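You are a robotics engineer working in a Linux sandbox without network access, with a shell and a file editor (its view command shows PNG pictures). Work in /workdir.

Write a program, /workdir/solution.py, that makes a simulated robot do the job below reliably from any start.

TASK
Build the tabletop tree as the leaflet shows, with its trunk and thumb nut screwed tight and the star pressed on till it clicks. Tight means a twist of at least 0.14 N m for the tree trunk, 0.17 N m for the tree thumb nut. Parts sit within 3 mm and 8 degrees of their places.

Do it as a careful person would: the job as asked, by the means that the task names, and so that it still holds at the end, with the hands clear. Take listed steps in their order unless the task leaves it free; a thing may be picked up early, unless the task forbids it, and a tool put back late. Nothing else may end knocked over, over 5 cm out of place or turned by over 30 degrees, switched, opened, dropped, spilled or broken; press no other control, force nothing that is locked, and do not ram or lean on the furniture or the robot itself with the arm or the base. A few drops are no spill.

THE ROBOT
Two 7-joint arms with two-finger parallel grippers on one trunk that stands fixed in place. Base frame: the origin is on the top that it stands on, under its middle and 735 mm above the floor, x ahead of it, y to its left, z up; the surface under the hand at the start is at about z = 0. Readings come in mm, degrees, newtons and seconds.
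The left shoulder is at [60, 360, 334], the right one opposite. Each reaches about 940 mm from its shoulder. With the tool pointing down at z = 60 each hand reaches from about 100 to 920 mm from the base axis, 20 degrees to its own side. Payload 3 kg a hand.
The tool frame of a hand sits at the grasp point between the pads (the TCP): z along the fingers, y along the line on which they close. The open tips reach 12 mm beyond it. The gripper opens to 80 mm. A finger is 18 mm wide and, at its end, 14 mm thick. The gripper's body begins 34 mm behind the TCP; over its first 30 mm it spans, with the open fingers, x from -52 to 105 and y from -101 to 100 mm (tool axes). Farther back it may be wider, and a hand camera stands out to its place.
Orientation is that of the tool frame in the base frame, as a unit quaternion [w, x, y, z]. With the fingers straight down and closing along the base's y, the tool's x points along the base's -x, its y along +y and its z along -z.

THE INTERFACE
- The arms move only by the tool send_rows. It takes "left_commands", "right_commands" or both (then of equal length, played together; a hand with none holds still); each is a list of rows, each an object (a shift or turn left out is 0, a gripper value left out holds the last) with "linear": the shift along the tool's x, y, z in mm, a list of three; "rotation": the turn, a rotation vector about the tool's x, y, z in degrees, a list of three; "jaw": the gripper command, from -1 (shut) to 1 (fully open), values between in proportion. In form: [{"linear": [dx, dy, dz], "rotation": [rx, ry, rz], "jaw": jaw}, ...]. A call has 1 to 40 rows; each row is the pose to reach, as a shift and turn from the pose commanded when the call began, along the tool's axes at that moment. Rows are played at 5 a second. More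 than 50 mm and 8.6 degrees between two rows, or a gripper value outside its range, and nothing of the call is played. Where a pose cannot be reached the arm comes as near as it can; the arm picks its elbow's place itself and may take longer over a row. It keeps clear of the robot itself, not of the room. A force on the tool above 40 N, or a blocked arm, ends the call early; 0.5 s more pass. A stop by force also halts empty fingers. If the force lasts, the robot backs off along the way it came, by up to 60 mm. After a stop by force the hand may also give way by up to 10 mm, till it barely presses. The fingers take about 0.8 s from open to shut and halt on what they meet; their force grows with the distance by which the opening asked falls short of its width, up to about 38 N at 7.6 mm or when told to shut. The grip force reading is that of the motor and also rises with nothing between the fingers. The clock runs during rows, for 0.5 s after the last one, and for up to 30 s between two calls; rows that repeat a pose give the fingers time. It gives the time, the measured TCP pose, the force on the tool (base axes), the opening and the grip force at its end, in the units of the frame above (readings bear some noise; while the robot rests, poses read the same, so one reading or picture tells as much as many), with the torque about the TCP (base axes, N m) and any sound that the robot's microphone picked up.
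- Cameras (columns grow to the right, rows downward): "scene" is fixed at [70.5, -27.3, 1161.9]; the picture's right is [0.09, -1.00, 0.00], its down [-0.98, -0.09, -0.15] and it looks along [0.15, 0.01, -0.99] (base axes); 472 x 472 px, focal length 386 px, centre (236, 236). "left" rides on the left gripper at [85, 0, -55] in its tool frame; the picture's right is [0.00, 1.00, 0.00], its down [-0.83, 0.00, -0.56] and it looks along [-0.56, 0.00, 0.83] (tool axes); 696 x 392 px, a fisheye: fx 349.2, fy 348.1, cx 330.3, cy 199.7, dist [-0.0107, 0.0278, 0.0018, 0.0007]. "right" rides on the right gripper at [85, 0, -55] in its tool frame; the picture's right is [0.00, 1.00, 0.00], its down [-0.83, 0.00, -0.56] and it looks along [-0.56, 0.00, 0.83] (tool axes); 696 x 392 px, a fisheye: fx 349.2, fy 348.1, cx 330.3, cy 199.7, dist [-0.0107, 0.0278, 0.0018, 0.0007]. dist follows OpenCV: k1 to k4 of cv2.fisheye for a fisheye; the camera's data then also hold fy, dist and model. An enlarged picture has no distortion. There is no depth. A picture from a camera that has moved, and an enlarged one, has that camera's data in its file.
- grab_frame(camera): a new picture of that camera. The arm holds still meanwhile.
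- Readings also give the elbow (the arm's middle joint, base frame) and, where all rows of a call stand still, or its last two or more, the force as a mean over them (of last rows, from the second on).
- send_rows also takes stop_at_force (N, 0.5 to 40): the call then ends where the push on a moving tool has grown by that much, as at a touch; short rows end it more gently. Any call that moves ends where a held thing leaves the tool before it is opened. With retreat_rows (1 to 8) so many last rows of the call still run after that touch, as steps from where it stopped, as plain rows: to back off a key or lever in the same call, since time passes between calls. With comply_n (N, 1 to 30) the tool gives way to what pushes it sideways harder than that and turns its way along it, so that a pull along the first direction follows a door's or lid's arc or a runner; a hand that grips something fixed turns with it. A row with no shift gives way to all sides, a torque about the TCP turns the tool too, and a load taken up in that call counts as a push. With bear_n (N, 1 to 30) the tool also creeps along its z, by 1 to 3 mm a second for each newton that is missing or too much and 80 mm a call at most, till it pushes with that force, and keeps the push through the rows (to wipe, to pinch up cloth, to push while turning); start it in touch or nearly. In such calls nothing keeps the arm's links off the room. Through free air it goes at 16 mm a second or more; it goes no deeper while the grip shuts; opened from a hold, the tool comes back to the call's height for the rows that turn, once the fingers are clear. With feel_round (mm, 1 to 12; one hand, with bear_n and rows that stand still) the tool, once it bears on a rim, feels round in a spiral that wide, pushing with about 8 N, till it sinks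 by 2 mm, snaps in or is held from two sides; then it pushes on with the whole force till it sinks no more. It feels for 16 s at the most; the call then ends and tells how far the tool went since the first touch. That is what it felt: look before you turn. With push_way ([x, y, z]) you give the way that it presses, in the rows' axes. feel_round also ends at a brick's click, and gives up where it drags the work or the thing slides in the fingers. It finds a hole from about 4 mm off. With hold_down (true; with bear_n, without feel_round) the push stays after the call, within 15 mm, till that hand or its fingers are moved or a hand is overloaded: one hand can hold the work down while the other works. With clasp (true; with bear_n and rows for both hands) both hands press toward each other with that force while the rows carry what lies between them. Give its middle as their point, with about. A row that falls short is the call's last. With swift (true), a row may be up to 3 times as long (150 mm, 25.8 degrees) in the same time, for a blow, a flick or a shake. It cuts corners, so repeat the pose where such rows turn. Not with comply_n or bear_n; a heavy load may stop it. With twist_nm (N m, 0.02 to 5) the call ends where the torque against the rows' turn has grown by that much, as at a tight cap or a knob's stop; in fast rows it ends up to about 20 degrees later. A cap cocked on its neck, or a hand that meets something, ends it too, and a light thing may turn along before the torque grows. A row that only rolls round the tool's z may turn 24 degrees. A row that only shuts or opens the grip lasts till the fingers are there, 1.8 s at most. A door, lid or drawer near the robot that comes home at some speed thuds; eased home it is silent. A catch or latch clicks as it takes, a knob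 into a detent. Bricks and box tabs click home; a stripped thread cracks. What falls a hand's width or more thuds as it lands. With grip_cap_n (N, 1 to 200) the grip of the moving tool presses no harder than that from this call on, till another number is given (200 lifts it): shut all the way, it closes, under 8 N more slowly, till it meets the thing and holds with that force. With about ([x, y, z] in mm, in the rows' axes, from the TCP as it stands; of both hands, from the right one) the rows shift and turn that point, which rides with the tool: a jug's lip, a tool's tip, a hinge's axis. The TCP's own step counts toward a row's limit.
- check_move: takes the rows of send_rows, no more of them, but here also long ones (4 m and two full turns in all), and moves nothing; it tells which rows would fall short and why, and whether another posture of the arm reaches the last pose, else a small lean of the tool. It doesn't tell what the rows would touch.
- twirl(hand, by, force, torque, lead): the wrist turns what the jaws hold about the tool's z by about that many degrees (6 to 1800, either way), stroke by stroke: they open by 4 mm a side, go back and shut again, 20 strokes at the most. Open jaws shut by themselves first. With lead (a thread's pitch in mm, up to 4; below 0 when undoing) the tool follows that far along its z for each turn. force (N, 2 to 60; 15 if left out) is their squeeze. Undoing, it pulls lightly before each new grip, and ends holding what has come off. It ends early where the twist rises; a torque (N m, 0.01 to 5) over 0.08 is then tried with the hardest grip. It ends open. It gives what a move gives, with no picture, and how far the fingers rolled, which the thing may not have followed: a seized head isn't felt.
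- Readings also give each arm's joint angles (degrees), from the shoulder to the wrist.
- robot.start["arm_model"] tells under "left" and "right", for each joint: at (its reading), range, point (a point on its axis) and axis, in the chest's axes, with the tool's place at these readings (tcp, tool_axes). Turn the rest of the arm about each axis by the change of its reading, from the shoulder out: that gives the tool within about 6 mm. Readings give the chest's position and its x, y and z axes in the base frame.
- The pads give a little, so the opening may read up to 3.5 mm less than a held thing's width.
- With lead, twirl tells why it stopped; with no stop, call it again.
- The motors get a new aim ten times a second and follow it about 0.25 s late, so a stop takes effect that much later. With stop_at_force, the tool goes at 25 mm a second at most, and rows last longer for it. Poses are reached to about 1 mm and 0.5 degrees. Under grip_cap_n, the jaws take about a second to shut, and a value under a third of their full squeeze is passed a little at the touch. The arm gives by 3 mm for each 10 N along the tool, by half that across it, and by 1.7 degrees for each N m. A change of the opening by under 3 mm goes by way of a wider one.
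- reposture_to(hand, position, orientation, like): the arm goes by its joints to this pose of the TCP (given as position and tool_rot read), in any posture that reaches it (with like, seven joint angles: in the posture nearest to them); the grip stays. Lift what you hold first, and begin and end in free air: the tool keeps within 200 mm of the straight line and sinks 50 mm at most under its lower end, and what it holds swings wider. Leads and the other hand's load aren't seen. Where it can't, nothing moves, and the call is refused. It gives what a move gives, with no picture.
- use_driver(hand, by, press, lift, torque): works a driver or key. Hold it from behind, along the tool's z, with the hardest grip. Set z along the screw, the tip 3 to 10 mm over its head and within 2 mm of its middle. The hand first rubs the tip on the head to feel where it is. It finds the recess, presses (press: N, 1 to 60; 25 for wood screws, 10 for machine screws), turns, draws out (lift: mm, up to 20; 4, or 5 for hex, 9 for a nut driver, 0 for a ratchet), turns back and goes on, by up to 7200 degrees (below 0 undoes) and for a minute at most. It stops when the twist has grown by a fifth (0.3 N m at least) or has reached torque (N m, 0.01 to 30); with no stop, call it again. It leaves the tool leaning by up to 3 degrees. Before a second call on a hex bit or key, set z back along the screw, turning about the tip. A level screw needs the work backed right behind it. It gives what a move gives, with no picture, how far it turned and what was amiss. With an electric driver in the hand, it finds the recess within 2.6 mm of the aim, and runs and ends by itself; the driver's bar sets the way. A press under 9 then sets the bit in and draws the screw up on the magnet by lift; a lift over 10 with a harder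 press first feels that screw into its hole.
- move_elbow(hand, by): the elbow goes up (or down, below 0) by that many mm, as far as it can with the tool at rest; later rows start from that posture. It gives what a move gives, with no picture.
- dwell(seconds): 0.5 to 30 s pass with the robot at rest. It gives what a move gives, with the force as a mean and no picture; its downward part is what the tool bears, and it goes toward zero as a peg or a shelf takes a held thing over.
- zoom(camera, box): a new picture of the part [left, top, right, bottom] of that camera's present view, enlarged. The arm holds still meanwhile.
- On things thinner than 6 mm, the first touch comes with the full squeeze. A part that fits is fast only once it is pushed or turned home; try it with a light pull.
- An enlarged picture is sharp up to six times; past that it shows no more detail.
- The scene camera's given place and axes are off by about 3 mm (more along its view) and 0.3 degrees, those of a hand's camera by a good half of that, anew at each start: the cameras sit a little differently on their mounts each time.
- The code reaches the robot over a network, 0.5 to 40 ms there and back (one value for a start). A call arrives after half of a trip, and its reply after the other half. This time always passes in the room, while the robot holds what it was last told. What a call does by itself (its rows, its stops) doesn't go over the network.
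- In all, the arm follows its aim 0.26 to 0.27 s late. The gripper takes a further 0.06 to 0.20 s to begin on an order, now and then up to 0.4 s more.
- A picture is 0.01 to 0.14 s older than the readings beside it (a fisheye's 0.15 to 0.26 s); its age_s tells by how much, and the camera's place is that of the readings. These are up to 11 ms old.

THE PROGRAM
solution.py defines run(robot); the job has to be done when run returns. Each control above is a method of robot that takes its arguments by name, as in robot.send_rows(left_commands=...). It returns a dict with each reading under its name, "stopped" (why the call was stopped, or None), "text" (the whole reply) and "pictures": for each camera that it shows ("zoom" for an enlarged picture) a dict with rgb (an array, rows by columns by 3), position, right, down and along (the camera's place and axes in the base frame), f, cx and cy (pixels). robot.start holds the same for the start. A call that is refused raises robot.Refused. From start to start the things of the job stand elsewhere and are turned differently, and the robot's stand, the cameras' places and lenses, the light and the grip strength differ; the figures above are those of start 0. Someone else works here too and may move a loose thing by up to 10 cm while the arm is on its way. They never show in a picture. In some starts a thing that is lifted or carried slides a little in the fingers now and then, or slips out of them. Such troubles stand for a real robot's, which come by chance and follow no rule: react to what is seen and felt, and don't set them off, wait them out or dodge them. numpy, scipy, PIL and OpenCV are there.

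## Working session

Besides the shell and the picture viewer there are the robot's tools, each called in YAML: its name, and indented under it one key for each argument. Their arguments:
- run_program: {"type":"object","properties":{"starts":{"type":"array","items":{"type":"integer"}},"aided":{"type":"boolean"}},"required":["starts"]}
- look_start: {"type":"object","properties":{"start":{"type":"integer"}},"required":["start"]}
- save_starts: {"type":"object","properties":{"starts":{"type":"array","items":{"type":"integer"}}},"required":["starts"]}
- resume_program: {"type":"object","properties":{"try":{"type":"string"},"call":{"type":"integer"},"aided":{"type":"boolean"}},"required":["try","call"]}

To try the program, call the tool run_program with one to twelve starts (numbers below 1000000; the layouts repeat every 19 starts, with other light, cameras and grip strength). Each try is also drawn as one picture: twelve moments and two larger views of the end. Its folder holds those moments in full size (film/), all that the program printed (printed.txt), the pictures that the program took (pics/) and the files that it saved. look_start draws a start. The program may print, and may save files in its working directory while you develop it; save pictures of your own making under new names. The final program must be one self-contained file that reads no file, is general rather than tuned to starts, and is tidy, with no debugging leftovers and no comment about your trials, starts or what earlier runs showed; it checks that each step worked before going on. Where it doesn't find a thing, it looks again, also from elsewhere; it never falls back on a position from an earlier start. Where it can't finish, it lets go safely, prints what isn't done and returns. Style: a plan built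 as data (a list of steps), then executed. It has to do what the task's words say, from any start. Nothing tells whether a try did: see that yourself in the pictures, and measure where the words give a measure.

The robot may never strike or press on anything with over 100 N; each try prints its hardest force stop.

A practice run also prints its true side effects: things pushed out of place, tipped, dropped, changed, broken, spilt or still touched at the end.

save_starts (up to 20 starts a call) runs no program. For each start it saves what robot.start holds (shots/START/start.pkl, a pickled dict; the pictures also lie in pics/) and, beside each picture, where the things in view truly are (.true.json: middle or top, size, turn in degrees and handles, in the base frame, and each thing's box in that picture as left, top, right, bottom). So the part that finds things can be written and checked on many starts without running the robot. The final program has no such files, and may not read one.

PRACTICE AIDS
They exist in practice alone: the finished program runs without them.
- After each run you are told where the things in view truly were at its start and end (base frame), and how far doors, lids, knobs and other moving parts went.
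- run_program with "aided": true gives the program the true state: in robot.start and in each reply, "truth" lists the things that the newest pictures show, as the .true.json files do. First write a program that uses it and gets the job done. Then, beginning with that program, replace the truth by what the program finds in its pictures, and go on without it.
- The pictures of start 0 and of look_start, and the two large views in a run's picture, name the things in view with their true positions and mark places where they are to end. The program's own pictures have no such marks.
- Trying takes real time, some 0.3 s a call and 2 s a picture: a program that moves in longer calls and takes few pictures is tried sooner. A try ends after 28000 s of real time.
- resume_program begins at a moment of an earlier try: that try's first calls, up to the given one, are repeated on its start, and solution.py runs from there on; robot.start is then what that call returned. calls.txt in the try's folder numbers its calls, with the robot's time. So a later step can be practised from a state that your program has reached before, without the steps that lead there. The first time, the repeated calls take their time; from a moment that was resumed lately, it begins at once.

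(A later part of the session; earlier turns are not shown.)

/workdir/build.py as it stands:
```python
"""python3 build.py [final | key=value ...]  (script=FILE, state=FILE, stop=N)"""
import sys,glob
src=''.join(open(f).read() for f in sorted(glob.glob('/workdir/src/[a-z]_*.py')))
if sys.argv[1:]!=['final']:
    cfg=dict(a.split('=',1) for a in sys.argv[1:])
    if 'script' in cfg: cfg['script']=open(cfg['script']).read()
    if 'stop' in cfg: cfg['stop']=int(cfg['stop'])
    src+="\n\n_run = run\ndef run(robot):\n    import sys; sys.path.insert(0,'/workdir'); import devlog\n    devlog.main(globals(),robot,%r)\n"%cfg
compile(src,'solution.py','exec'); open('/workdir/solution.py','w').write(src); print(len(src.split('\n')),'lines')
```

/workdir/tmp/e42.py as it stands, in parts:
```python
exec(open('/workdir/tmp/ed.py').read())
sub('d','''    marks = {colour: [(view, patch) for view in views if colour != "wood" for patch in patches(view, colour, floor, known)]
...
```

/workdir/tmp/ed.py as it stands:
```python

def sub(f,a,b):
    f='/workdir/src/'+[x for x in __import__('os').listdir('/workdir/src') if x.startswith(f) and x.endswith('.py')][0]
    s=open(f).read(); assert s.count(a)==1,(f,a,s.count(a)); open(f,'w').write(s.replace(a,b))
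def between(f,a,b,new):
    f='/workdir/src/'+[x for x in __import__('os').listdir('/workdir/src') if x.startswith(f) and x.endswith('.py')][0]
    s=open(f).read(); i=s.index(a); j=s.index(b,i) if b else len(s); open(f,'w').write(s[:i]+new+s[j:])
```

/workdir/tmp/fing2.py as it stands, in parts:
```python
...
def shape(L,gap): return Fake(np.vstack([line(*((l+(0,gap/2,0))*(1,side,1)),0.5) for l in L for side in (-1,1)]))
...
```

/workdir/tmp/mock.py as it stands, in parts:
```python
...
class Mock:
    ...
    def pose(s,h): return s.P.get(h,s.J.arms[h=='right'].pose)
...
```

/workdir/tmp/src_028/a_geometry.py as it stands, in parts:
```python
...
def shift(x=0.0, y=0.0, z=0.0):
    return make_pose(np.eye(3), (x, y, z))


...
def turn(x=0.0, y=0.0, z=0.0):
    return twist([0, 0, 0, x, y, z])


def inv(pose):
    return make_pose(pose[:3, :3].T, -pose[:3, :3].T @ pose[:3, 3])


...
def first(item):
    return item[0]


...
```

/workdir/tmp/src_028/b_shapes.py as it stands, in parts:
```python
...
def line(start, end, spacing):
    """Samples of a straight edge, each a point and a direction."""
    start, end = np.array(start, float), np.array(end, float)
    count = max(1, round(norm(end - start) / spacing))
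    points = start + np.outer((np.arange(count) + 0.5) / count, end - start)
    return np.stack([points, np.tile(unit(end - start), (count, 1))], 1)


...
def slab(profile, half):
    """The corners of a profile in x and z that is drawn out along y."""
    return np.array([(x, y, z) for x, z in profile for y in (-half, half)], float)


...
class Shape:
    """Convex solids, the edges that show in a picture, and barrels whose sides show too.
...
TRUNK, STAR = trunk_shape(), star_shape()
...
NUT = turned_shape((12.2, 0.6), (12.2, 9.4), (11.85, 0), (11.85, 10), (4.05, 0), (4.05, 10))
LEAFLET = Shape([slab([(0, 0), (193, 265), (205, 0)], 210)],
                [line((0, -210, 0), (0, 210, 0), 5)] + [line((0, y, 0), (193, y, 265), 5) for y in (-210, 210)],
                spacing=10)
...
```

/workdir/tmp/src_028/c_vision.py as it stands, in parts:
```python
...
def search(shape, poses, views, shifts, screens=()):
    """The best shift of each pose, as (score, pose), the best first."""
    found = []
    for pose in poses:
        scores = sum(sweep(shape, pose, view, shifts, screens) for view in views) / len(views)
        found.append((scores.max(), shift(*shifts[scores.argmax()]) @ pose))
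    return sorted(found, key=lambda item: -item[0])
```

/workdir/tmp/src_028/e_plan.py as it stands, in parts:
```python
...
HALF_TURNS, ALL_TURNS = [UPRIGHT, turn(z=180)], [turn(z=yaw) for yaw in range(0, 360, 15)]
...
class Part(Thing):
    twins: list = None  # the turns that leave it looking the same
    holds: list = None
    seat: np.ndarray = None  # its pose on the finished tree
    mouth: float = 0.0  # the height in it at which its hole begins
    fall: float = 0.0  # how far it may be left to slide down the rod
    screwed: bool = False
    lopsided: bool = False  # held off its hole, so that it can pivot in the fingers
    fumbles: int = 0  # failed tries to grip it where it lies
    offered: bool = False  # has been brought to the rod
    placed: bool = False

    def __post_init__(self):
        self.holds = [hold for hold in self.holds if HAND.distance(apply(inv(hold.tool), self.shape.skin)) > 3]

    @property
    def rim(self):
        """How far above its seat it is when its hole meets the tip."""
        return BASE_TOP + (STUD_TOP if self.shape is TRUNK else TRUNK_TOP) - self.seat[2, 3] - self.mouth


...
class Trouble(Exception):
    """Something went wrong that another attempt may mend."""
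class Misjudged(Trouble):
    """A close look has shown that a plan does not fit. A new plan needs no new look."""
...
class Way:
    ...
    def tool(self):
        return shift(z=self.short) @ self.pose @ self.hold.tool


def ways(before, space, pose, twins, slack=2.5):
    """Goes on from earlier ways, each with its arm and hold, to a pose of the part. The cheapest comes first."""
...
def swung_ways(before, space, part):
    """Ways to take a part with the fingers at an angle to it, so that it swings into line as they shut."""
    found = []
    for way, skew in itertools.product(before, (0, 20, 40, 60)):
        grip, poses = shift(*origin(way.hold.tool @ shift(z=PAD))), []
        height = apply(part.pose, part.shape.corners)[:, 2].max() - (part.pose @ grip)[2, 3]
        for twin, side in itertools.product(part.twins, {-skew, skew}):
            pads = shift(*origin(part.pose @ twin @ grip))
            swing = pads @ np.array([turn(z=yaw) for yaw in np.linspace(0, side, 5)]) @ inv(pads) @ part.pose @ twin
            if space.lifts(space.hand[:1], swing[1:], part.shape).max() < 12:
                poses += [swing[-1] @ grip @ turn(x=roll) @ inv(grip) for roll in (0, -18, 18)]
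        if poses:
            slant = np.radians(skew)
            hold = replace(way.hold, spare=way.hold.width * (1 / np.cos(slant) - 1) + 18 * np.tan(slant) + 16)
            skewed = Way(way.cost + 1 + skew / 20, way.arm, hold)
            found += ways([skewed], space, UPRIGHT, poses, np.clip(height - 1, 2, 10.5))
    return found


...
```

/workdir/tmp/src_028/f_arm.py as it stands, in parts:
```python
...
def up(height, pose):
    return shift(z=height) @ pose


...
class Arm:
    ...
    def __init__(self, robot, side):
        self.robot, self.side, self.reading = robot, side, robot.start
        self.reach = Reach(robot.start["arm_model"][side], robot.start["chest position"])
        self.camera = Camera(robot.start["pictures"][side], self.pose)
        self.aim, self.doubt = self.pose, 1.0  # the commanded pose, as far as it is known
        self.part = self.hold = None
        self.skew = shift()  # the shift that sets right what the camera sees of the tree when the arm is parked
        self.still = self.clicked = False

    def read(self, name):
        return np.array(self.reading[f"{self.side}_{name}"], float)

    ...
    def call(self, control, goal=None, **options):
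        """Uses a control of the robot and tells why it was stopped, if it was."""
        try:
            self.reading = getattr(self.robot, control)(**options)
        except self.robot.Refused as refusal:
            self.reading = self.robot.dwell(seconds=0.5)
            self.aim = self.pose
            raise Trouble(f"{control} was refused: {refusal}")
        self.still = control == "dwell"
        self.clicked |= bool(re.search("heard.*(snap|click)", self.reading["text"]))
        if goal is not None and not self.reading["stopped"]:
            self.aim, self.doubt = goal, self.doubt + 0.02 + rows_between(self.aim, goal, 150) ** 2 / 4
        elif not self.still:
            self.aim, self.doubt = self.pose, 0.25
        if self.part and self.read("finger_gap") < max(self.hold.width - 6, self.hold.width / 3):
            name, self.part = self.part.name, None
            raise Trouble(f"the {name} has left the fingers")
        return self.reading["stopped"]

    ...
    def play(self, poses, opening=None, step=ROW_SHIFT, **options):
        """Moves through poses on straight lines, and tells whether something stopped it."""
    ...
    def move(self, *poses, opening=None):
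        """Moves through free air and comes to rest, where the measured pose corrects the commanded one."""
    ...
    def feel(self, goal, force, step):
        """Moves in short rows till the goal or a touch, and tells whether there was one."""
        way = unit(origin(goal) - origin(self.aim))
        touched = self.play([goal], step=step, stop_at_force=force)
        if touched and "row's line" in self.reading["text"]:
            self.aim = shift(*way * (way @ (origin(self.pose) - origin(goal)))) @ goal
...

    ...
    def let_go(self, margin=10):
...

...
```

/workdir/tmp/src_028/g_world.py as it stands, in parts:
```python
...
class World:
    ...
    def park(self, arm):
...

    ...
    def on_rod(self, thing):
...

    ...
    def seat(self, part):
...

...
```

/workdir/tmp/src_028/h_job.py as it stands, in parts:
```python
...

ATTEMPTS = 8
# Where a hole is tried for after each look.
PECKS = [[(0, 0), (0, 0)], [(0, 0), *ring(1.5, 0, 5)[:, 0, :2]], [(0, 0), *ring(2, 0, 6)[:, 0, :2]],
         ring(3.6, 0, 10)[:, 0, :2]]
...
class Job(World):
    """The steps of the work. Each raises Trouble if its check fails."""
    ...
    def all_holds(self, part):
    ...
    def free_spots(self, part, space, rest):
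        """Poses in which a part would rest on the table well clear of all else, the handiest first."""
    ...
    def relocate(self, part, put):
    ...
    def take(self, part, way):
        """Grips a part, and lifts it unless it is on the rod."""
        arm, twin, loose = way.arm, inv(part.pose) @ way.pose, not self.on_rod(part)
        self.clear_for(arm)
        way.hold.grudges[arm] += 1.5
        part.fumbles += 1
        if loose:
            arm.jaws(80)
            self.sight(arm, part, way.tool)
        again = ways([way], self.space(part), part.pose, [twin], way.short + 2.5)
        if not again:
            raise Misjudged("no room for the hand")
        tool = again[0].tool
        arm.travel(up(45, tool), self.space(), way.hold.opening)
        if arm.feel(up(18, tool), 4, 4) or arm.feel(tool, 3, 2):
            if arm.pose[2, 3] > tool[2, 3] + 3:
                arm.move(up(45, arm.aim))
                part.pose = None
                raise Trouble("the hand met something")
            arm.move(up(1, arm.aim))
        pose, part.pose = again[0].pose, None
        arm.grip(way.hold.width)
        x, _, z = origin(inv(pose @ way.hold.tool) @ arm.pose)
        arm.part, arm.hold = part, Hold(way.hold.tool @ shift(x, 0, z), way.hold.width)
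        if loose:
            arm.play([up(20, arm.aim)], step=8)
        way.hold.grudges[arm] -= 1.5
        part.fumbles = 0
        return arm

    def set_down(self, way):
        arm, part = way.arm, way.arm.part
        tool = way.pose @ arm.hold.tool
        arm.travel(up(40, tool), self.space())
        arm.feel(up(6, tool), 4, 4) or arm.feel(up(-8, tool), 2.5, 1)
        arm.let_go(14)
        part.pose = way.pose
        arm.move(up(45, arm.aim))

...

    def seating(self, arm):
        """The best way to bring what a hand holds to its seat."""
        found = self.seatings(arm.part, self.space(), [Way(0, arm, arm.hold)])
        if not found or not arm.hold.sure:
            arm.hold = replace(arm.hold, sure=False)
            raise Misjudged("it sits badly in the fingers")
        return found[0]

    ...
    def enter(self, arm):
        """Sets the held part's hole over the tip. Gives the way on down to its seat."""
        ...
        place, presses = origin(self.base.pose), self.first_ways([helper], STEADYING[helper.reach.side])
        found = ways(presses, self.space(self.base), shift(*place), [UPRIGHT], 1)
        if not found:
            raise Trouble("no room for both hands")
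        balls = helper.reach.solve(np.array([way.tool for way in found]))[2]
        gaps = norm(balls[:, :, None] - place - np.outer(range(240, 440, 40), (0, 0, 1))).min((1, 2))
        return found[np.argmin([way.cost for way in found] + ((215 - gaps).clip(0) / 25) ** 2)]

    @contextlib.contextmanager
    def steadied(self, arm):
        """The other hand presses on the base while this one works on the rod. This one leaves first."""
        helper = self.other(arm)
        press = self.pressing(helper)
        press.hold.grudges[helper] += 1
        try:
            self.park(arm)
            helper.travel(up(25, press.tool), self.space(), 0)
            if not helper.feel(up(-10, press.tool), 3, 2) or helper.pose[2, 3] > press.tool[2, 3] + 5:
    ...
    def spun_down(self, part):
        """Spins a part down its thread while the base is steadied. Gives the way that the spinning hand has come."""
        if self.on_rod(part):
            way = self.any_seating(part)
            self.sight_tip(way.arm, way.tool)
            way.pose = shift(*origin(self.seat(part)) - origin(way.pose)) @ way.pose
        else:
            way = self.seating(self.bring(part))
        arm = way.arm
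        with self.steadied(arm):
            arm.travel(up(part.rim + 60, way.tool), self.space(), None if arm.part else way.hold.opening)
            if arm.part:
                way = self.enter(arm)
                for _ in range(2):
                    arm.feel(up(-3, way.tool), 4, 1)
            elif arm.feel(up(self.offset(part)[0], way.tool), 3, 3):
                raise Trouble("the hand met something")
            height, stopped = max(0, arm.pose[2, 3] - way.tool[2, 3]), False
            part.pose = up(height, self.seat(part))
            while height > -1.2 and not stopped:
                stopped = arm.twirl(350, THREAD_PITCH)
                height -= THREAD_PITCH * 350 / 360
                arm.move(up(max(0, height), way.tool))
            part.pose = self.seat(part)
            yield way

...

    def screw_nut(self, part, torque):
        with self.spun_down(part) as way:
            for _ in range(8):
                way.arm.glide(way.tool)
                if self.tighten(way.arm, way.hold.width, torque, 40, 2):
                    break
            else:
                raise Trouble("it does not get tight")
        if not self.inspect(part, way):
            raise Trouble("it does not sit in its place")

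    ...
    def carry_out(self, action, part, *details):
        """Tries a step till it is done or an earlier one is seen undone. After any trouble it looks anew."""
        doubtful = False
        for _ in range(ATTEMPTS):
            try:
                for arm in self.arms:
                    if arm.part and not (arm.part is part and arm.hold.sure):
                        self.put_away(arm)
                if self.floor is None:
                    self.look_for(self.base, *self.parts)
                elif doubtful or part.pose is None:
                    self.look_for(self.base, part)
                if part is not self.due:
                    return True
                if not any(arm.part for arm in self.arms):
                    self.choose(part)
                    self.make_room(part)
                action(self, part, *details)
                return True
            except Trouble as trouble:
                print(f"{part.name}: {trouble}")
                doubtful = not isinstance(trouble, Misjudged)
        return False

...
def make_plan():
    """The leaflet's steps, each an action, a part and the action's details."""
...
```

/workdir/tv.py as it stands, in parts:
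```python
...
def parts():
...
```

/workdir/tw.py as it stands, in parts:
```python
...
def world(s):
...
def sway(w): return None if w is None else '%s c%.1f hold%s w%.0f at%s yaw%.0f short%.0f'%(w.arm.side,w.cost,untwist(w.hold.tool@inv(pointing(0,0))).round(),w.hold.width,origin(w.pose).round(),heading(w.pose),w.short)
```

View /workdir/tmp/m.png

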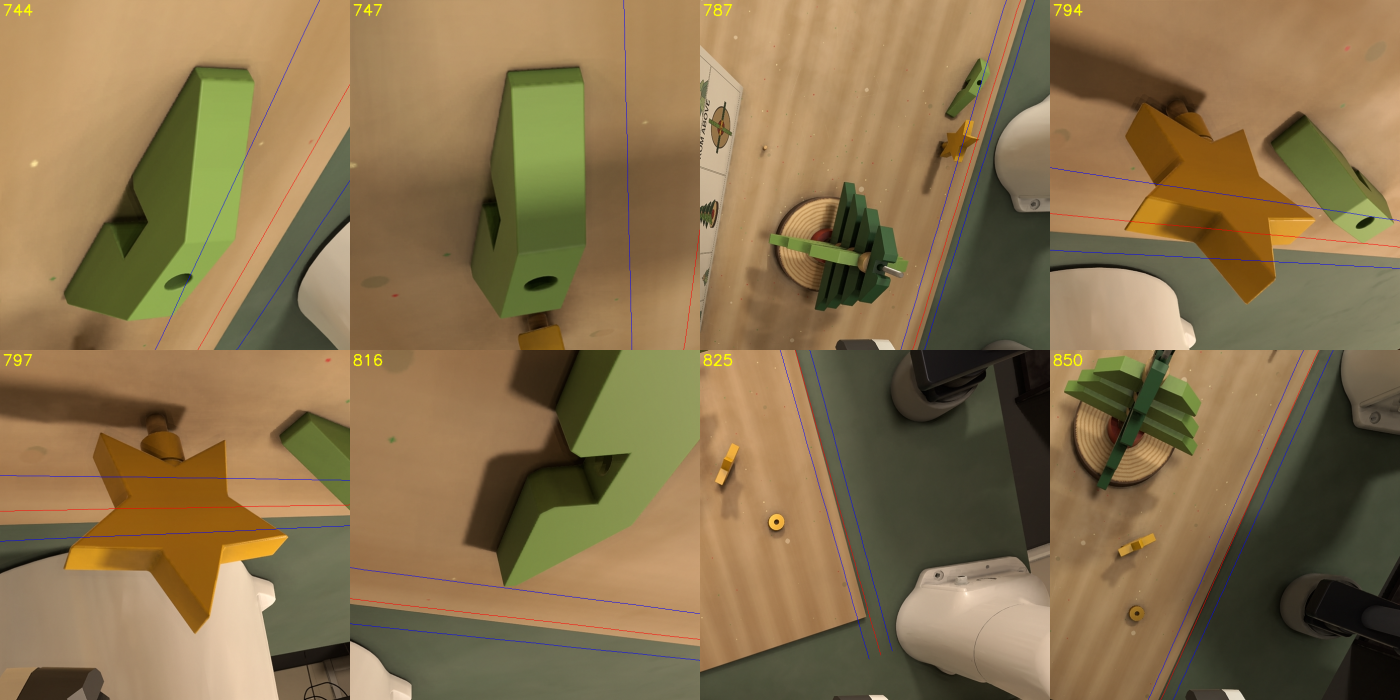

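```bash
cd /workdir && cat > tmp/e43.py <<'E'
exec(open('/workdir/tmp/ed.py').read())
sub('b','''LEAFLET = Shape([slab([(0, 0), (193, 265), (205, 0)], 210)],
                [line((0, -210, 0), (0, 210, 0), 5)] + [line((0, y, 0), (193, y, 265), 5) for y in (-210, 210)],''',
'''LEAFLET = Shape([slab([(0, 0), (150, 265), (205, 0)], 210)],
                [line((0, -210, 0), (0, 210, 0), 5)] + [line((0, y, 0), (150, y, 265), 5) for y in (-210, 210)],''')
sub('e','''    found = []
    for way, skew in itertools.product(before, (0, 20, 40, 60)):''','''    found, rolls = [], [0] if part.shape is STAR else (0, -18, 18)  # a tilted star would jam on its peg
    for way, skew in itertools.product(before, (0, 20, 40, 60)):''')
sub('e','for roll in (0, -18, 18)]','for roll in rolls]')
sub('e','''    offered: bool = False''','''    inverted: bool = False  # its thread has not caught the way up that it is
    offered: bool = False''')
sub('f','''        self.still = self.clicked = False
''','''        self.still = self.clicked = False
        self.knocks = 0
''')
sub('f','''        if goal is not None and not self.reading["stopped"]:''','''        self.knocks += "passed its limit" in (self.reading["stopped"] or "")
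        if goal is not None and not self.reading["stopped"]:''')
sub('h','ATTEMPTS = 8\n','ATTEMPTS = 8\nMOST_KNOCKS = 3  # hard stops after which it is no longer safe to go on\n')
sub('h','''        for _ in range(ATTEMPTS):
            try:
                for arm in self.arms:''','''        for _ in range(ATTEMPTS):
            if sum(arm.knocks for arm in self.arms) >= MOST_KNOCKS:
                break
            try:
                for arm in self.arms:''')
sub('h','''        if loose:
            arm.play([up(20, arm.aim)], step=8)
        way.hold.grudges''','''        if loose:
            self.lift(arm)
        way.hold.grudges''')
sub('h','''    def set_down(self, way):''','''    def lift(self, arm):
        """Lifts what has been gripped, and puts it back if something hangs on to it."""
        start = arm.aim
        if arm.play([up(20, start)], step=8) or arm.read("wrist_force")[2] < -5:
            arm.feel(start, 15, 2)
            arm.let_go(14)
            arm.move(up(45, arm.aim))
            raise Trouble("it does not come free")

    def set_down(self, way):''')
sub('h','''    def seating(self, arm):''','''    def turn_over(self, part):
        """Stands a ring on its rim, and lays it down on its other face."""
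        middle = shift(*part.shape.middle)
        for rest in reversed(part.rests):
            space = self.space(part)
            takes = ways(self.all_holds(part), space, part.pose, ALL_TURNS)
            puts = ((put, spot) for spot in self.free_spots(part, space, rest)[:25]
                    for put in ways(takes, space, spot, ALL_TURNS)[:1])
            put, spot = min(puts, key=lambda item: item[0].cost, default=(None, None))
            if not put:
                raise Trouble("no room to turn it over")
            self.relocate(part, put)
            part.pose = spot @ middle @ turn(y=180 * (rest is not part.rests[0])) @ inv(middle)
            part.inverted = False

    def seating(self, arm):''')
sub('h','''                way = self.enter(arm)
                for _ in range(2):
                    arm.feel(up(-3, way.tool), 4, 1)
            elif''','''                way = self.catch_thread(arm)
            elif''')
sub('h','''    @contextlib.contextmanager
    def spun_down(self, part):''','''    def catch_thread(self, arm):
        """Lowers a held part till its thread catches. Gives the way on down to its seat."""
        part, way = arm.part, self.enter(arm)
        for _ in range(2):
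            arm.feel(up(-3, way.tool), 4, 1)
        if part.shape is NUT and arm.pose[2, 3] < way.tool[2, 3] + 2.5:
            arm.play([up(part.rim + 5, way.tool)], step=3)
            part.inverted, arm.hold = True, replace(arm.hold, sure=False)
            raise Misjudged("its thread does not catch")
        return way

    @contextlib.contextmanager
    def spun_down(self, part):''')
sub('h','''    def screw_nut(self, part, torque):
''','''    def screw_nut(self, part, torque):
        """Spins the nut on and tightens it. If it has slid past the thread, it is turned over first."""
        if part.inverted and not self.on_rod(part):
            self.turn_over(part)
''')
E
python3 tmp/e43.py && python3 build.py final && python3 tmp/unused.py
grep -h -B1 " take \[cpu" runs/024_*/log.txt | grep "send_" | grep -o "F\[[^]]*\]" | tr -d 'F[],' | awk '{print $3}' | sort -n | (head -n 4; echo ..; tail -n 3)
cat > tmp/t41.py <<'E'
src=open('/workdir/tmp/mock.py').read().split("if __name__")[0]; exec(src)
W=world(int(sys.argv[1])); plan=make_plan(); M=Mock(); J=M.J=Job(M,[p[1] for p in plan]); J.floor,J.fixtures,J.base=W.floor,W.fixtures,W.base; M.wall=1e3; J.bad=set(); M.part=''
for a,b in zip(J.parts,W.parts): a.pose=b.pose
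for p in J.parts[:int(sys.argv[2])]: p.pose=J.seat(p); p.placed=True
for a in J.arms: J.park(a)
rl=J.relocate
def r2(part,put):
    print('take',sway(put.before),'axis',put.before.pose[:3,2].round(2),'tool z',put.before.tool[:3,2].round(2),'\n put',sway(put),'axis',put.pose[:3,2].round(2),'tool z',put.tool[:3,2].round(2),put.tool[:3,1].round(2)); rl(part,put)
J.relocate=r2
t0=time.time(); J.turn_over(J.parts[13]); print(time.time()-t0,M.worst)
E
python3 tmp/t41.py 0 13 & python3 tmp/t41.py 12 1; wait
```

```text
2172 lines
unused def run
unused local locate view
undefined set()
-1.3
-1.3
-1.3
-1.3
..
Traceback (most recent call last):
  File "/workdir/tmp/t41.py", line 10, in <module>
    t0=time.time(); J.turn_over(J.parts[13]); print(time.time()-t0,M.worst)
                    ~~~~~~~~~~~^^^^^^^^^^^^^
  File "<string>", line 1844, in turn_over
Trouble: no room to turn it over
Traceback (most recent call last):
  File "/workdir/tmp/t41.py", line 10, in <module>
    t0=time.time(); J.turn_over(J.parts[13]); print(time.time()-t0,M.worst)
                    ~~~~~~~~~~~^^^^^^^^^^^^^
  File "<string>", line 1844, in turn_over
Trouble: no room to turn it over
```

```bash
cd /workdir; ls; wc -l src/*.py; cat tmp/e43.py; cat tmp/t41.py
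```

```text
__pycache__
build.py
dev.py
devlog.py
mont.py
pics
runs
shots
solution.py
src
start0
tmp
tv.py
tw.py
    83 src/a_geometry.py
   176 src/b_shapes.py
   243 src/c_vision.py
   243 src/d_scene.py
   369 src/e_plan.py
   212 src/f_arm.py
   242 src/g_world.py
   603 src/h_job.py
  2171 total
exec(open('/workdir/tmp/ed.py').read())
sub('b','''LEAFLET = Shape([slab([(0, 0), (193, 265), (205, 0)], 210)],
                [line((0, -210, 0), (0, 210, 0), 5)] + [line((0, y, 0), (193, y, 265), 5) for y in (-210, 210)],''',
'''LEAFLET = Shape([slab([(0, 0), (150, 265), (205, 0)], 210)],
                [line((0, -210, 0), (0, 210, 0), 5)] + [line((0, y, 0), (150, y, 265), 5) for y in (-210, 210)],''')
sub('e','''    found = []
    for way, skew in itertools.product(before, (0, 20, 40, 60)):''','''    found, rolls = [], [0] if part.shape is STAR else (0, -18, 18)  # a tilted star would jam on its peg
    for way, skew in itertools.product(before, (0, 20, 40, 60)):''')
sub('e','for roll in (0, -18, 18)]','for roll in rolls]')
sub('e','''    offered: bool = False''','''    inverted: bool = False  # its thread has not caught the way up that it is
    offered: bool = False''')
sub('f','''        self.still = self.clicked = False
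''','''        self.still = self.clicked = False
        self.knocks = 0
''')
sub('f','''        if goal is not None and not self.reading["stopped"]:''','''        self.knocks += "passed its limit" in (self.reading["stopped"] or "")
        if goal is not None and not self.reading["stopped"]:''')
sub('h','ATTEMPTS = 8\n','ATTEMPTS = 8\nMOST_KNOCKS = 3  # hard stops after which it is no longer safe to go on\n')
sub('h','''        for _ in range(ATTEMPTS):
            try:
                for arm in self.arms:''','''        for _ in range(ATTEMPTS):
            if sum(arm.knocks for arm in self.arms) >= MOST_KNOCKS:
                break
            try:
                for arm in self.arms:''')
sub('h','''        if loose:
            arm.play([up(20, arm.aim)], step=8)
        way.hold.grudges''','''        if loose:
            self.lift(arm)
        way.hold.grudges''')
sub('h','''    def set_down(self, way):''','''    def lift(self, arm):
        """Lifts what has been gripped, and puts it back if something hangs on to it."""
        start = arm.aim
        if arm.play([up(20, start)], step=8) or arm.read("wrist_force")[2] < -5:
            arm.feel(start, 15, 2)
            arm.let_go(14)
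            arm.move(up(45, arm.aim))
            raise Trouble("it does not come free")

    def set_down(self, way):''')
sub('h','''    def seating(self, arm):''','''    def turn_over(self, part):
        """Stands a ring on its rim, and lays it down on its other face."""
        middle = shift(*part.shape.middle)
        for rest in reversed(part.rests):
            space = self.space(part)
            takes = ways(self.all_holds(part), space, part.pose, ALL_TURNS)
            puts = ((put, spot) for spot in self.free_spots(part, space, rest)[:25]
                    for put in ways(takes, space, spot, ALL_TURNS)[:1])
            put, spot = min(puts, key=lambda item: item[0].cost, default=(None, None))
            if not put:
                raise Trouble("no room to turn it over")
            self.relocate(part, put)
            part.pose = spot @ middle @ turn(y=180 * (rest is not part.rests[0])) @ inv(middle)
            part.inverted = False

    def seating(self, arm):''')
sub('h','''                way = self.enter(arm)
                for _ in range(2):
                    arm.feel(up(-3, way.tool), 4, 1)
            elif''','''                way = self.catch_thread(arm)
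            elif''')
sub('h','''    @contextlib.contextmanager
    def spun_down(self, part):''','''    def catch_thread(self, arm):
        """Lowers a held part till its thread catches. Gives the way on down to its seat."""
        part, way = arm.part, self.enter(arm)
        for _ in range(2):
            arm.feel(up(-3, way.tool), 4, 1)
        if part.shape is NUT and arm.pose[2, 3] < way.tool[2, 3] + 2.5:
            arm.play([up(part.rim + 5, way.tool)], step=3)
            part.inverted, arm.hold = True, replace(arm.hold, sure=False)
            raise Misjudged("its thread does not catch")
        return way

    @contextlib.contextmanager
    def spun_down(self, part):''')
sub('h','''    def screw_nut(self, part, torque):
''','''    def screw_nut(self, part, torque):
        """Spins the nut on and tightens it. If it has slid past the thread, it is turned over first."""
        if part.inverted and not self.on_rod(part):
            self.turn_over(part)
''')
src=open('/workdir/tmp/mock.py').read().split("if __name__")[0]; exec(src)
W=world(int(sys.argv[1])); plan=make_plan(); M=Mock(); J=M.J=Job(M,[p[1] for p in plan]); J.floor,J.fixtures,J.base=W.floor,W.fixtures,W.base; M.wall=1e3; J.bad=set(); M.part=''
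for a,b in zip(J.parts,W.parts): a.pose=b.pose
for p in J.parts[:int(sys.argv[2])]: p.pose=J.seat(p); p.placed=True
for a in J.arms: J.park(a)
rl=J.relocate
def r2(part,put):
    print('take',sway(put.before),'axis',put.before.pose[:3,2].round(2),'tool z',put.before.tool[:3,2].round(2),'\n put',sway(put),'axis',put.pose[:3,2].round(2),'tool z',put.tool[:3,2].round(2),put.tool[:3,1].round(2)); rl(part,put)
J.relocate=r2
t0=time.time(); J.turn_over(J.parts[13]); print(time.time()-t0,M.worst)
```

```bash
cd /workdir; cat src/e_plan.py
```

```text
# ---------------------------------------------------------------- the parts and how they can be held

UPRIGHT, ON_SIDE, UPSIDE_DOWN = np.eye(4), turn(x=90), turn(x=180)
HALF_TURNS, ALL_TURNS = [UPRIGHT, turn(z=180)], [turn(z=yaw) for yaw in range(0, 360, 15)]


@dataclass(eq=False)
class Hold:
    """The tool's pose in a part's frame, the width between the pads, and how much it is disliked."""
    tool: np.ndarray
    width: float
    cost: float = 0.0
    spare: float = 14.0
    sure: bool = True  # false once the part has moved in the fingers by an amount that could not be told
    grudges: dict = field(default_factory=collections.Counter)  # by arm, for the times that it has failed

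    @property
    def opening(self):
        return min(80, self.width + self.spare)

    def clears(self, other):
        """Whether two hands can come to these holds, and leave them, without touching."""
        points = np.vstack([HAND.skin, *both_fingers([FINGER.skin], self.opening)])
        places = [inv(other.tool @ shift(z=-a)) @ self.tool @ shift(z=-b)
                  for a, b in ((0, 0), (0, 25), (25, 0), (50, 0))]
        return all(shape.distance(apply(place, points)) > berth
                   for place in places for shape, berth in ((fingers(round(other.opening)), 5), (HAND, 12)))


@dataclass(eq=False)
class Part(Thing):
    twins: list = None  # the turns that leave it looking the same
    holds: list = None
    seat: np.ndarray = None  # its pose on the finished tree
    mouth: float = 0.0  # the height in it at which its hole begins
    fall: float = 0.0  # how far it may be left to slide down the rod
    screwed: bool = False
    lopsided: bool = False  # held off its hole, so that it can pivot in the fingers
    fumbles: int = 0  # failed tries to grip it where it lies
    inverted: bool = False  # its thread has not caught the way up that it is
    offered: bool = False  # has been brought to the rod
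    placed: bool = False

    def __post_init__(self):
        self.holds = [hold for hold in self.holds if HAND.distance(apply(inv(hold.tool), self.shape.skin)) > 3]

    @property
    def rim(self):
        """How far above its seat it is when its hole meets the tip."""
        return BASE_TOP + (STUD_TOP if self.shape is TRUNK else TRUNK_TOP) - self.seat[2, 3] - self.mouth


def holds(pinches, pitches, liked=0, roll=0):
    """Holds with the pads' middle at (x, y, z, width, cost), closing along y or along y rolled about x."""
    return [Hold(shift(x, y, z) @ turn(x=roll) @ pointing(0, pitch) @ shift(z=-PAD), width,
                 cost + abs(wrap(pitch - liked)) / 25)
            for x, y, z, width, cost in pinches for pitch in pitches]


def pivoted(pitch):
    """A turn about the line between the pads, in the tool's frame."""
    return shift(z=PAD) @ turn(y=pitch) @ shift(z=-PAD)


def crosswise(grips):
    return [replace(hold, tool=turn(z=90) @ hold.tool) for hold in grips]


def round_part(name, colour, shape, level, fall=0):
    """A ring that goes on the rod. If it has far to go, the hand leans to let the rod pass."""
    width, _, height = np.ptp(shape.corners, axis=0)
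    liked, grips = 36 if fall else 0, []
    for pitch in (0, 12, 24, 36, 48, -15, -30, -42):
        lowest = 1.6 + (12 - PAD) * np.cos(np.radians(pitch)) + 9 * abs(np.sin(np.radians(pitch)))
        pinch = (max(0, pitch) / 15, 0, max(lowest, 0.6 * height), width, 1.5 * (abs(pitch) > 40))
        grips += holds([pinch], [pitch], liked)
    grips += holds([(-4, 0, 0.6 * height, width, 0), (0, 0, height / 2, width, 1)], (-50, -60, -90), liked)
    ways = [UPRIGHT, shift(z=height) @ UPSIDE_DOWN]
    rests = resting(shape, UPRIGHT, ON_SIDE)
    if shape is COLLAR:
        grips += crosswise(holds([(0, 0, 6, width, 3)], (150, 180, 210), 180))
        ways, rests = [UPRIGHT], rests + resting(shape, UPSIDE_DOWN)
    return Part(shape, None, name, colour, rests, [way @ spin for way in ways for spin in ALL_TURNS], grips,
                shift(z=level), fall=fall, screwed=not fall)


def bough(size, colour, length, level):
    shape = bough_shape(length, colour == "dark")
    offsets = [x for x in (21, 27, 33, 39, 45, 52, 59) if x <= length / 2 - 15]
    grips = holds([(-x, 0, 14.5, 14, x / 30) for x in offsets], (0, -10, -20, -30), -10)
    grips += holds([(side * x, 0, 14.5, 14, 1 + x / 30) for x in offsets[:4] for side in (-1, 1)], (15, 30), 15)
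    grips += holds([(x, 0, 11.5, 14, 4) for x in (-26, 26)], (150, 180, 210), 180)
    ends = [side * x for side in (-1, 1) for x in {13, min(40, length / 2 - 29.5)}]
    for roll in (90, -90):
        grips += holds([(x, 4.5 * np.sign(-roll), 13, 26, 4) for x in ends], (-20, 0, 15, 30), 0, roll)
    rests, seat = resting(shape, UPRIGHT, ON_SIDE, UPSIDE_DOWN), shift(z=level) @ turn(z=90 * (colour == "dark"))
    return Part(shape, None, f"{size} {colour} bough", colour, rests, HALF_TURNS, grips, seat,
                mouth=13 * (colour == "pale"), lopsided=True)


def trunk():
    grips = holds([(0, 0, TRUNK_TOP - 16.5, 6, 0)], [0])
    grips += holds([(x, 0, z, 6, 2) for x in (0, -3) for z in (85, 105)], [-60])
    return Part(TRUNK, None, "trunk", "wood", resting(TRUNK, UPRIGHT, turn(x=-93.5)), ALL_TURNS, grips,
                shift(z=BASE_TOP), screwed=True)


def star():
    grips = holds([(0, 0, 31, 12, 0)], (0, 15, 30, -15, -30)) + holds([(0, 0, 31, 12, 2)], (60, -60))
    grips += crosswise(holds([(x, 0, 35, 57, 4) for x in (-6, 6)], (-60, -90, -120, 60, 90, 120)))
    return Part(STAR, None, "star", "gold", [shift(z=8)] + resting(STAR, ON_SIDE), HALF_TURNS, grips,
                shift(z=BASE_TOP + TRUNK_TOP - 10) @ turn(z=90))


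# ---------------------------------------------------------------- reach and clearance

ROW_SHIFT, ROW_TURN = 45, 8


class Trouble(Exception):
    """Something went wrong that another attempt may mend."""


class Misjudged(Trouble):
    """A close look has shown that a plan does not fit. A new plan needs no new look."""


class Reach:
    """Where an arm's elbow and wrist go, with the elbow up, and how near its joints come to their stops."""

    def __init__(self, model, chest):
        points, tcp = np.add(model["point"], chest), np.add(model["tcp"], chest)
        self.joints = list(zip(points, np.array(model["axis"]), model["at"]))
        self.tool, self.shoulder = make_pose(np.transpose(model["tool_axes"]), tcp), points[1]
        self.upper, self.fore = norm(points[3] - points[1]), norm(points[4] - points[3])
        self.back = (tcp - points[5]) @ model["tool_axes"][2]
        self.aside = norm(np.cross(tcp - points[5], model["tool_axes"][2]))
        self.kink = np.arccos(abs(unit(points[4] - points[3]) @ model["axis"][4]))
        self.side = np.sign(self.shoulder[1])
        self.rolls = np.sort(np.array(model["range"][6]) * self.side)

    def solve(self, poses):
        """For many poses: the strain (inf out of reach), the wrist's roll, and points along the arm."""
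        ahead = poses[:, :3, 2]
        wrist = flange = poses[:, :3, 3] - self.back * ahead
        for _ in range(8):
            span, way = norm(wrist - self.shoulder), unit(wrist - self.shoulder)
            hinge = unit(np.cross((0, 0, 1), way))
            bend = np.arccos(np.clip((span ** 2 + self.fore ** 2 - self.upper ** 2) / (2 * span * self.fore), -1, 1))
            link, fore = (way * np.cos(a)[:, None] + np.cross(hinge, way) * np.sin(a)[:, None]
                          for a in (bend, bend + self.kink))
            out = unit(np.cross(ahead, np.cross(fore, ahead) + 0.5 * hinge))
            wrist = flange - self.aside * out
        axis = np.cross(out, ahead)
        flex = np.degrees(np.arctan2((fore * out).sum(1), (fore * ahead).sum(1)))
        roll = np.degrees(np.arctan2(-(poses[:, :3, 1] * out).sum(1), -(poses[:, :3, 0] * out).sum(1)))
        roll = self.rolls.mean() + wrap(roll - self.rolls.mean())
        palm = np.array([flange + 140 * ahead + side * poses[:, :3, 1] for side in (-102, 102)])
        column = self.shoulder[:2] * (1, -1)
        room = np.array([(span - 218) / 77, (self.upper + self.fore - 12 - span) / 50,
                         (flex + 12) / 30, (165 - flex) / 20, (axis * hinge).sum(1) / 0.5,
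                         (roll - self.rolls[0] - 14) / 20, (self.rolls[1] - 14 - roll) / 20,
                         (norm(flange[:, :2] - column) - 200) / 30, (norm(palm[..., :2] - column).min(0) - 170) / 20])
        sound = (room > 0).all(0)
        elbow = wrist - self.fore * link
        balls = [flange + 30 * ahead, flange - 30 * ahead, wrist + 30 * axis, wrist - 30 * axis]
        balls += [wrist + (elbow - wrist) * share for share in np.linspace(0, 1, 6)]
        strain = (2 * (1 - room).clip(0) ** 2).sum(0) + (250 - span).clip(0) / 6 + abs(roll - self.rolls.mean()) / 600
        return np.where(sound, strain, np.inf), roll, np.stack(balls, 1)

    def forward(self, angles):
        """The tool's pose at these joint angles, and a point and the axis of each joint."""
        pose, points, axes = np.eye(4), [], []
        for (point, axis, rest), angle in zip(self.joints, angles):
            points.append(apply(pose, point))
            axes.append(pose[:3, :3] @ axis)
            pose = pose @ shift(*point) @ turn(*axis * (angle - rest)) @ shift(*-point)
        return pose @ self.tool, np.array(points), np.array(axes)

    def usual(self, pose):
        """Rough joint angles for a pose. The elbow is up, and tucked in where it would stand out at the back."""
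        _, rolls, balls = self.solve(pose[None])
        x, y, _ = balls[0, 4] - self.shoulder
        inward = -self.side * np.degrees(np.arctan2(y, x))
        tuck = max(inward, 0) * np.clip((400 - np.hypot(x, y)) / 200, 0, 0.7)
        return np.array([inward - tuck, 0, tuck, 120, 0, 60, rolls[0] * self.side])

    def posture(self, pose, near=None):
        """Joint angles for a pose: near the given ones if there are such, else the usual ones."""
        angles = self.usual(pose) if near is None else np.array(near)
        for _ in range(40):
            tool, points, axes = self.forward(angles)
            miss = np.r_[(origin(pose) - origin(tool)) / 4, untwist(pose @ inv(tool))[3:]]
            if norm(miss) < 0.1:
                return angles
            slopes = np.hstack([np.cross(np.radians(axes), origin(tool) - points) / 4, axes])
            slopes[2] = 0
            step = slopes @ np.linalg.solve(slopes.T @ slopes + 1e-3 * np.eye(6), miss)
            angles += step / max(1, abs(step).max() / 15)
        if near is None:
            raise Trouble("the place is out of reach")
        return self.posture(pose)

    def handy(self, pose):
        """The pose, moved sideways to where the hand can rise freely: neither near the robot nor far out."""
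        if pose[2, 3] > 380:
            return pose
        pose = shift(max(0, 200 - pose[0, 3])) @ pose
        for back, berth in ((0, 250), (self.back, 335)):
            point = apply(pose, (0, 0, -back))[:2]
            home, away = self.shoulder[:2] - point, point - abs(self.shoulder[:2]) * (1, np.sign(point[1]))
            way = unit(unit(away) + 0.8 * unit(home))
            pose = shift(*way * (np.sqrt((away @ way) ** 2 + max(0, berth ** 2 - away @ away)) - away @ way)) @ pose
        return shift(*unit(home) * max(0, norm(home) - 690)) @ pose


def rows_between(start, goal, step=ROW_SHIFT):
    change = untwist(inv(start) @ goal)
    return max(norm(change[:3]) / step, norm(change[3:]) / ROW_TURN)


class Space:
    """What an arm that comes from above has to keep clear of, as maps of heights for several berths."""
    BERTHS, COSTS, ARM = (3, 6, 11, 18), (2.5, 1.2, 0.5), 60

    def __init__(self, things, floor):
        def finer(heights):
            return np.kron(heights, np.ones((2, 2))).astype(np.float32)

        def walls(berth):
            return finer(np.where((floor.points(0)[..., :2] + berth > floor.high + (60, 0)).any(-1), 900, -99))

        def topped(tops, things):
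            for thing in things:
                points = apply(thing.pose, np.vstack([thing.shape.skin, thing.shape.edges[:, 0]]))
                np.maximum.at(tops.reshape(-1), self.cells(*points.T[:2]), points[:, 2])
            return cv2.morphologyEx(tops, cv2.MORPH_CLOSE, np.ones((5, 5)))

        def roof(tops, berth, least):
            size = 2 * round(berth / 2) + 1
            grown = cv2.dilate(tops, cv2.getStructuringElement(cv2.MORPH_ELLIPSE, (size, size)))
            return np.maximum(grown + 0.7 * berth, ground + least)

        ground = finer(floor.heights)
        robot = [thing for thing in things if thing.shape in (COLUMN, MAST)]
        low = topped(np.where(ground == CLUTTER_TOP, ground, -99), [thing for thing in things if thing not in robot])
        high = topped(np.maximum(low, walls(0)), robot)
        self.hand = [roof(high, berth, 4) for berth in self.BERTHS]
        self.tips = [roof(high, berth - 1.4, 1) for berth in self.BERTHS]
        self.arm = [np.maximum(roof(high, self.ARM, self.ARM), walls(110))]
        self.hand_air = [np.maximum(roof(low, 18, 4) + 10, CLUTTER_TOP)]
        self.arm_air = [roof(low, self.ARM, self.ARM)]

    @staticmethod
    def cells(x, y):
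        rows, columns = 2 * np.array(Floor.CELLS)
        x, y = (((v - corner) / 2 + 1).astype(np.int32) for v, corner in zip((x, y), Floor.CORNER.tolist()))
        return x.clip(0, rows - 1) * columns + y.clip(0, columns - 1)

    def under(self, roofs, x, y, z):
        """For each roof, how far each row of points has to be raised to clear it."""
        cells = self.cells(x, y)
        return np.array([(roof.take(cells) - z).max(-1) for roof in roofs])

    def lifts(self, roofs, poses, shape):
        poses = poses.astype(np.float32)
        points = poses[:, :3, :3] @ shape.skin.T.astype(np.float32) + poses[:, :3, 3:]
        return self.under(roofs, *points.swapaxes(0, 1))

    def hand_lifts(self, tools, openings):
        apart = np.tile(np.eye(4), (len(tools), 1, 1))
        apart[:, 1, 3] = np.asarray(openings) / 2
        return np.max([self.lifts(self.hand, tools, HAND)] +
                      [self.lifts(self.tips, tools @ side @ apart, FINGER) for side in HALF_TURNS], 0)

    def headroom(self, arm, tools):
        """How far each tool pose has to be raised for the arm to move sideways freely, even if its part pivots."""
        riders = [(HAND, UPRIGHT), *((FINGER, side @ shift(y=y)) for side in HALF_TURNS for y in (5, 20, 40))]
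        for held in arm.riders(UPRIGHT)[1:]:
            pitches = (0, -20, 20, -45, 45) if arm.part.lopsided else [0]
            riders += [(held.shape, pivoted(pitch) @ held.pose) for pitch in pitches]
        lifts = [self.lifts(self.hand_air, tools @ pose, shape) for shape, pose in riders]
        return np.max(lifts + [self.under(self.arm_air, *arm.reach.solve(tools)[2].transpose(2, 0, 1))], 0)[0].clip(0)

    def rate(self, reach, tools, openings, slack=0.0, rises=(0, 80, 200)):
        """The cost of coming down to each tool pose, and how far above it, up to slack, the hand has to stop."""
        costs, shorts = np.where(tools[:, 2, 2] < -0.45, 0.0, np.inf), np.zeros(len(tools))
        solved = [reach.solve(shift(z=rise) @ tools) for rise in rises]
        costs += np.max([strain for strain, _, _ in solved], 0)
        fine = np.isfinite(costs)
        lifts = self.hand_lifts(tools[fine], np.broadcast_to(openings, len(tools))[fine])
        short = np.maximum(lifts[0], self.under(self.arm, *solved[0][2][fine].transpose(2, 0, 1))[0]).clip(0)
        crowding = self.COSTS @ (lifts[1:] > short)
        costs[fine] += np.where(short > slack, np.inf, np.minimum(short, 2) + short / 25 + crowding)
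        shorts[fine] = short
        return costs, shorts


@dataclass
class Way:
    """An arm and its hold on a part, the part's pose among its twins, and how far above that the hand stops."""
    cost: float
    arm: object
    hold: Hold
    pose: np.ndarray = None
    short: float = 0.0
    before: object = None

    @property
    def tool(self):
        return shift(z=self.short) @ self.pose @ self.hold.tool


def ways(before, space, pose, twins, slack=2.5):
    """Goes on from earlier ways, each with its arm and hold, to a pose of the part. The cheapest comes first."""
    poses, found = pose @ np.array(twins), []
    for arm in dict.fromkeys(way.arm for way in before):
        own = [way for way in before if way.arm is arm]
        tools = (poses @ np.array([way.hold.tool for way in own])[:, None]).reshape(-1, 4, 4)
        openings = np.repeat([way.hold.opening for way in own], len(poses))
        costs, shorts = (v.reshape(len(own), -1) for v in space.rate(arm.reach, tools, openings, slack))
        found += [Way(way.cost + costs[i, best], arm, way.hold, poses[best], shorts[i, best], way)
                  for i, (way, best) in enumerate(zip(own, costs.argmin(1)))]
    return cheapest_first(found)


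def cheapest_first(found):
    return sorted((way for way in found if np.isfinite(way.cost)), key=lambda way: way.cost)


def swung_ways(before, space, part):
    """Ways to take a part with the fingers at an angle to it, so that it swings into line as they shut."""
    found, rolls = [], [0] if part.shape is STAR else (0, -18, 18)  # a tilted star would jam on its peg
    for way, skew in itertools.product(before, (0, 20, 40, 60)):
        grip, poses = shift(*origin(way.hold.tool @ shift(z=PAD))), []
        height = apply(part.pose, part.shape.corners)[:, 2].max() - (part.pose @ grip)[2, 3]
        for twin, side in itertools.product(part.twins, {-skew, skew}):
            pads = shift(*origin(part.pose @ twin @ grip))
            swing = pads @ np.array([turn(z=yaw) for yaw in np.linspace(0, side, 5)]) @ inv(pads) @ part.pose @ twin
            if space.lifts(space.hand[:1], swing[1:], part.shape).max() < 12:
                poses += [swing[-1] @ grip @ turn(x=roll) @ inv(grip) for roll in rolls]
        if poses:
            slant = np.radians(skew)
            hold = replace(way.hold, spare=way.hold.width * (1 / np.cos(slant) - 1) + 18 * np.tan(slant) + 16)
            skewed = Way(way.cost + 1 + skew / 20, way.arm, hold)
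            found += ways([skewed], space, UPRIGHT, poses, np.clip(height - 1, 2, 10.5))
    return found


def meeting(takes, seatings):
    """The best way for the other hand to take a part over in the air, each hand coming from its own side."""
    poses = np.array([make_pose(axes, (400, 0, 420)) for axes in Rotation.create_group("I").as_matrix()])
    poses = np.vstack([poses @ twist([0, 0, 0, *off]) for off in grid(16, 16, 16, step=16)])

    def strains(way):
        tools = poses @ way.hold.tool
        across, down = -way.arm.reach.side * tools[:, 1, 2], -tools[:, 2, 2]
        return np.where((across > 0.5) & (down > 0.15), way.cost + way.arm.reach.solve(tools)[0] - down, np.inf)

    pairs = itertools.product(*([(way, strains(way)) for way in group] for group in (takes, seatings)))
    found = [Way((a + b).min(), taker.arm, taker.hold, poses[(a + b).argmin()], before=giver)
             for (giver, a), (taker, b) in pairs if giver.arm is not taker.arm]
    return next((way for way in cheapest_first(found) if way.hold.clears(way.before.hold)), None)


def least(found):
    return found[0].cost if found else np.inf
```

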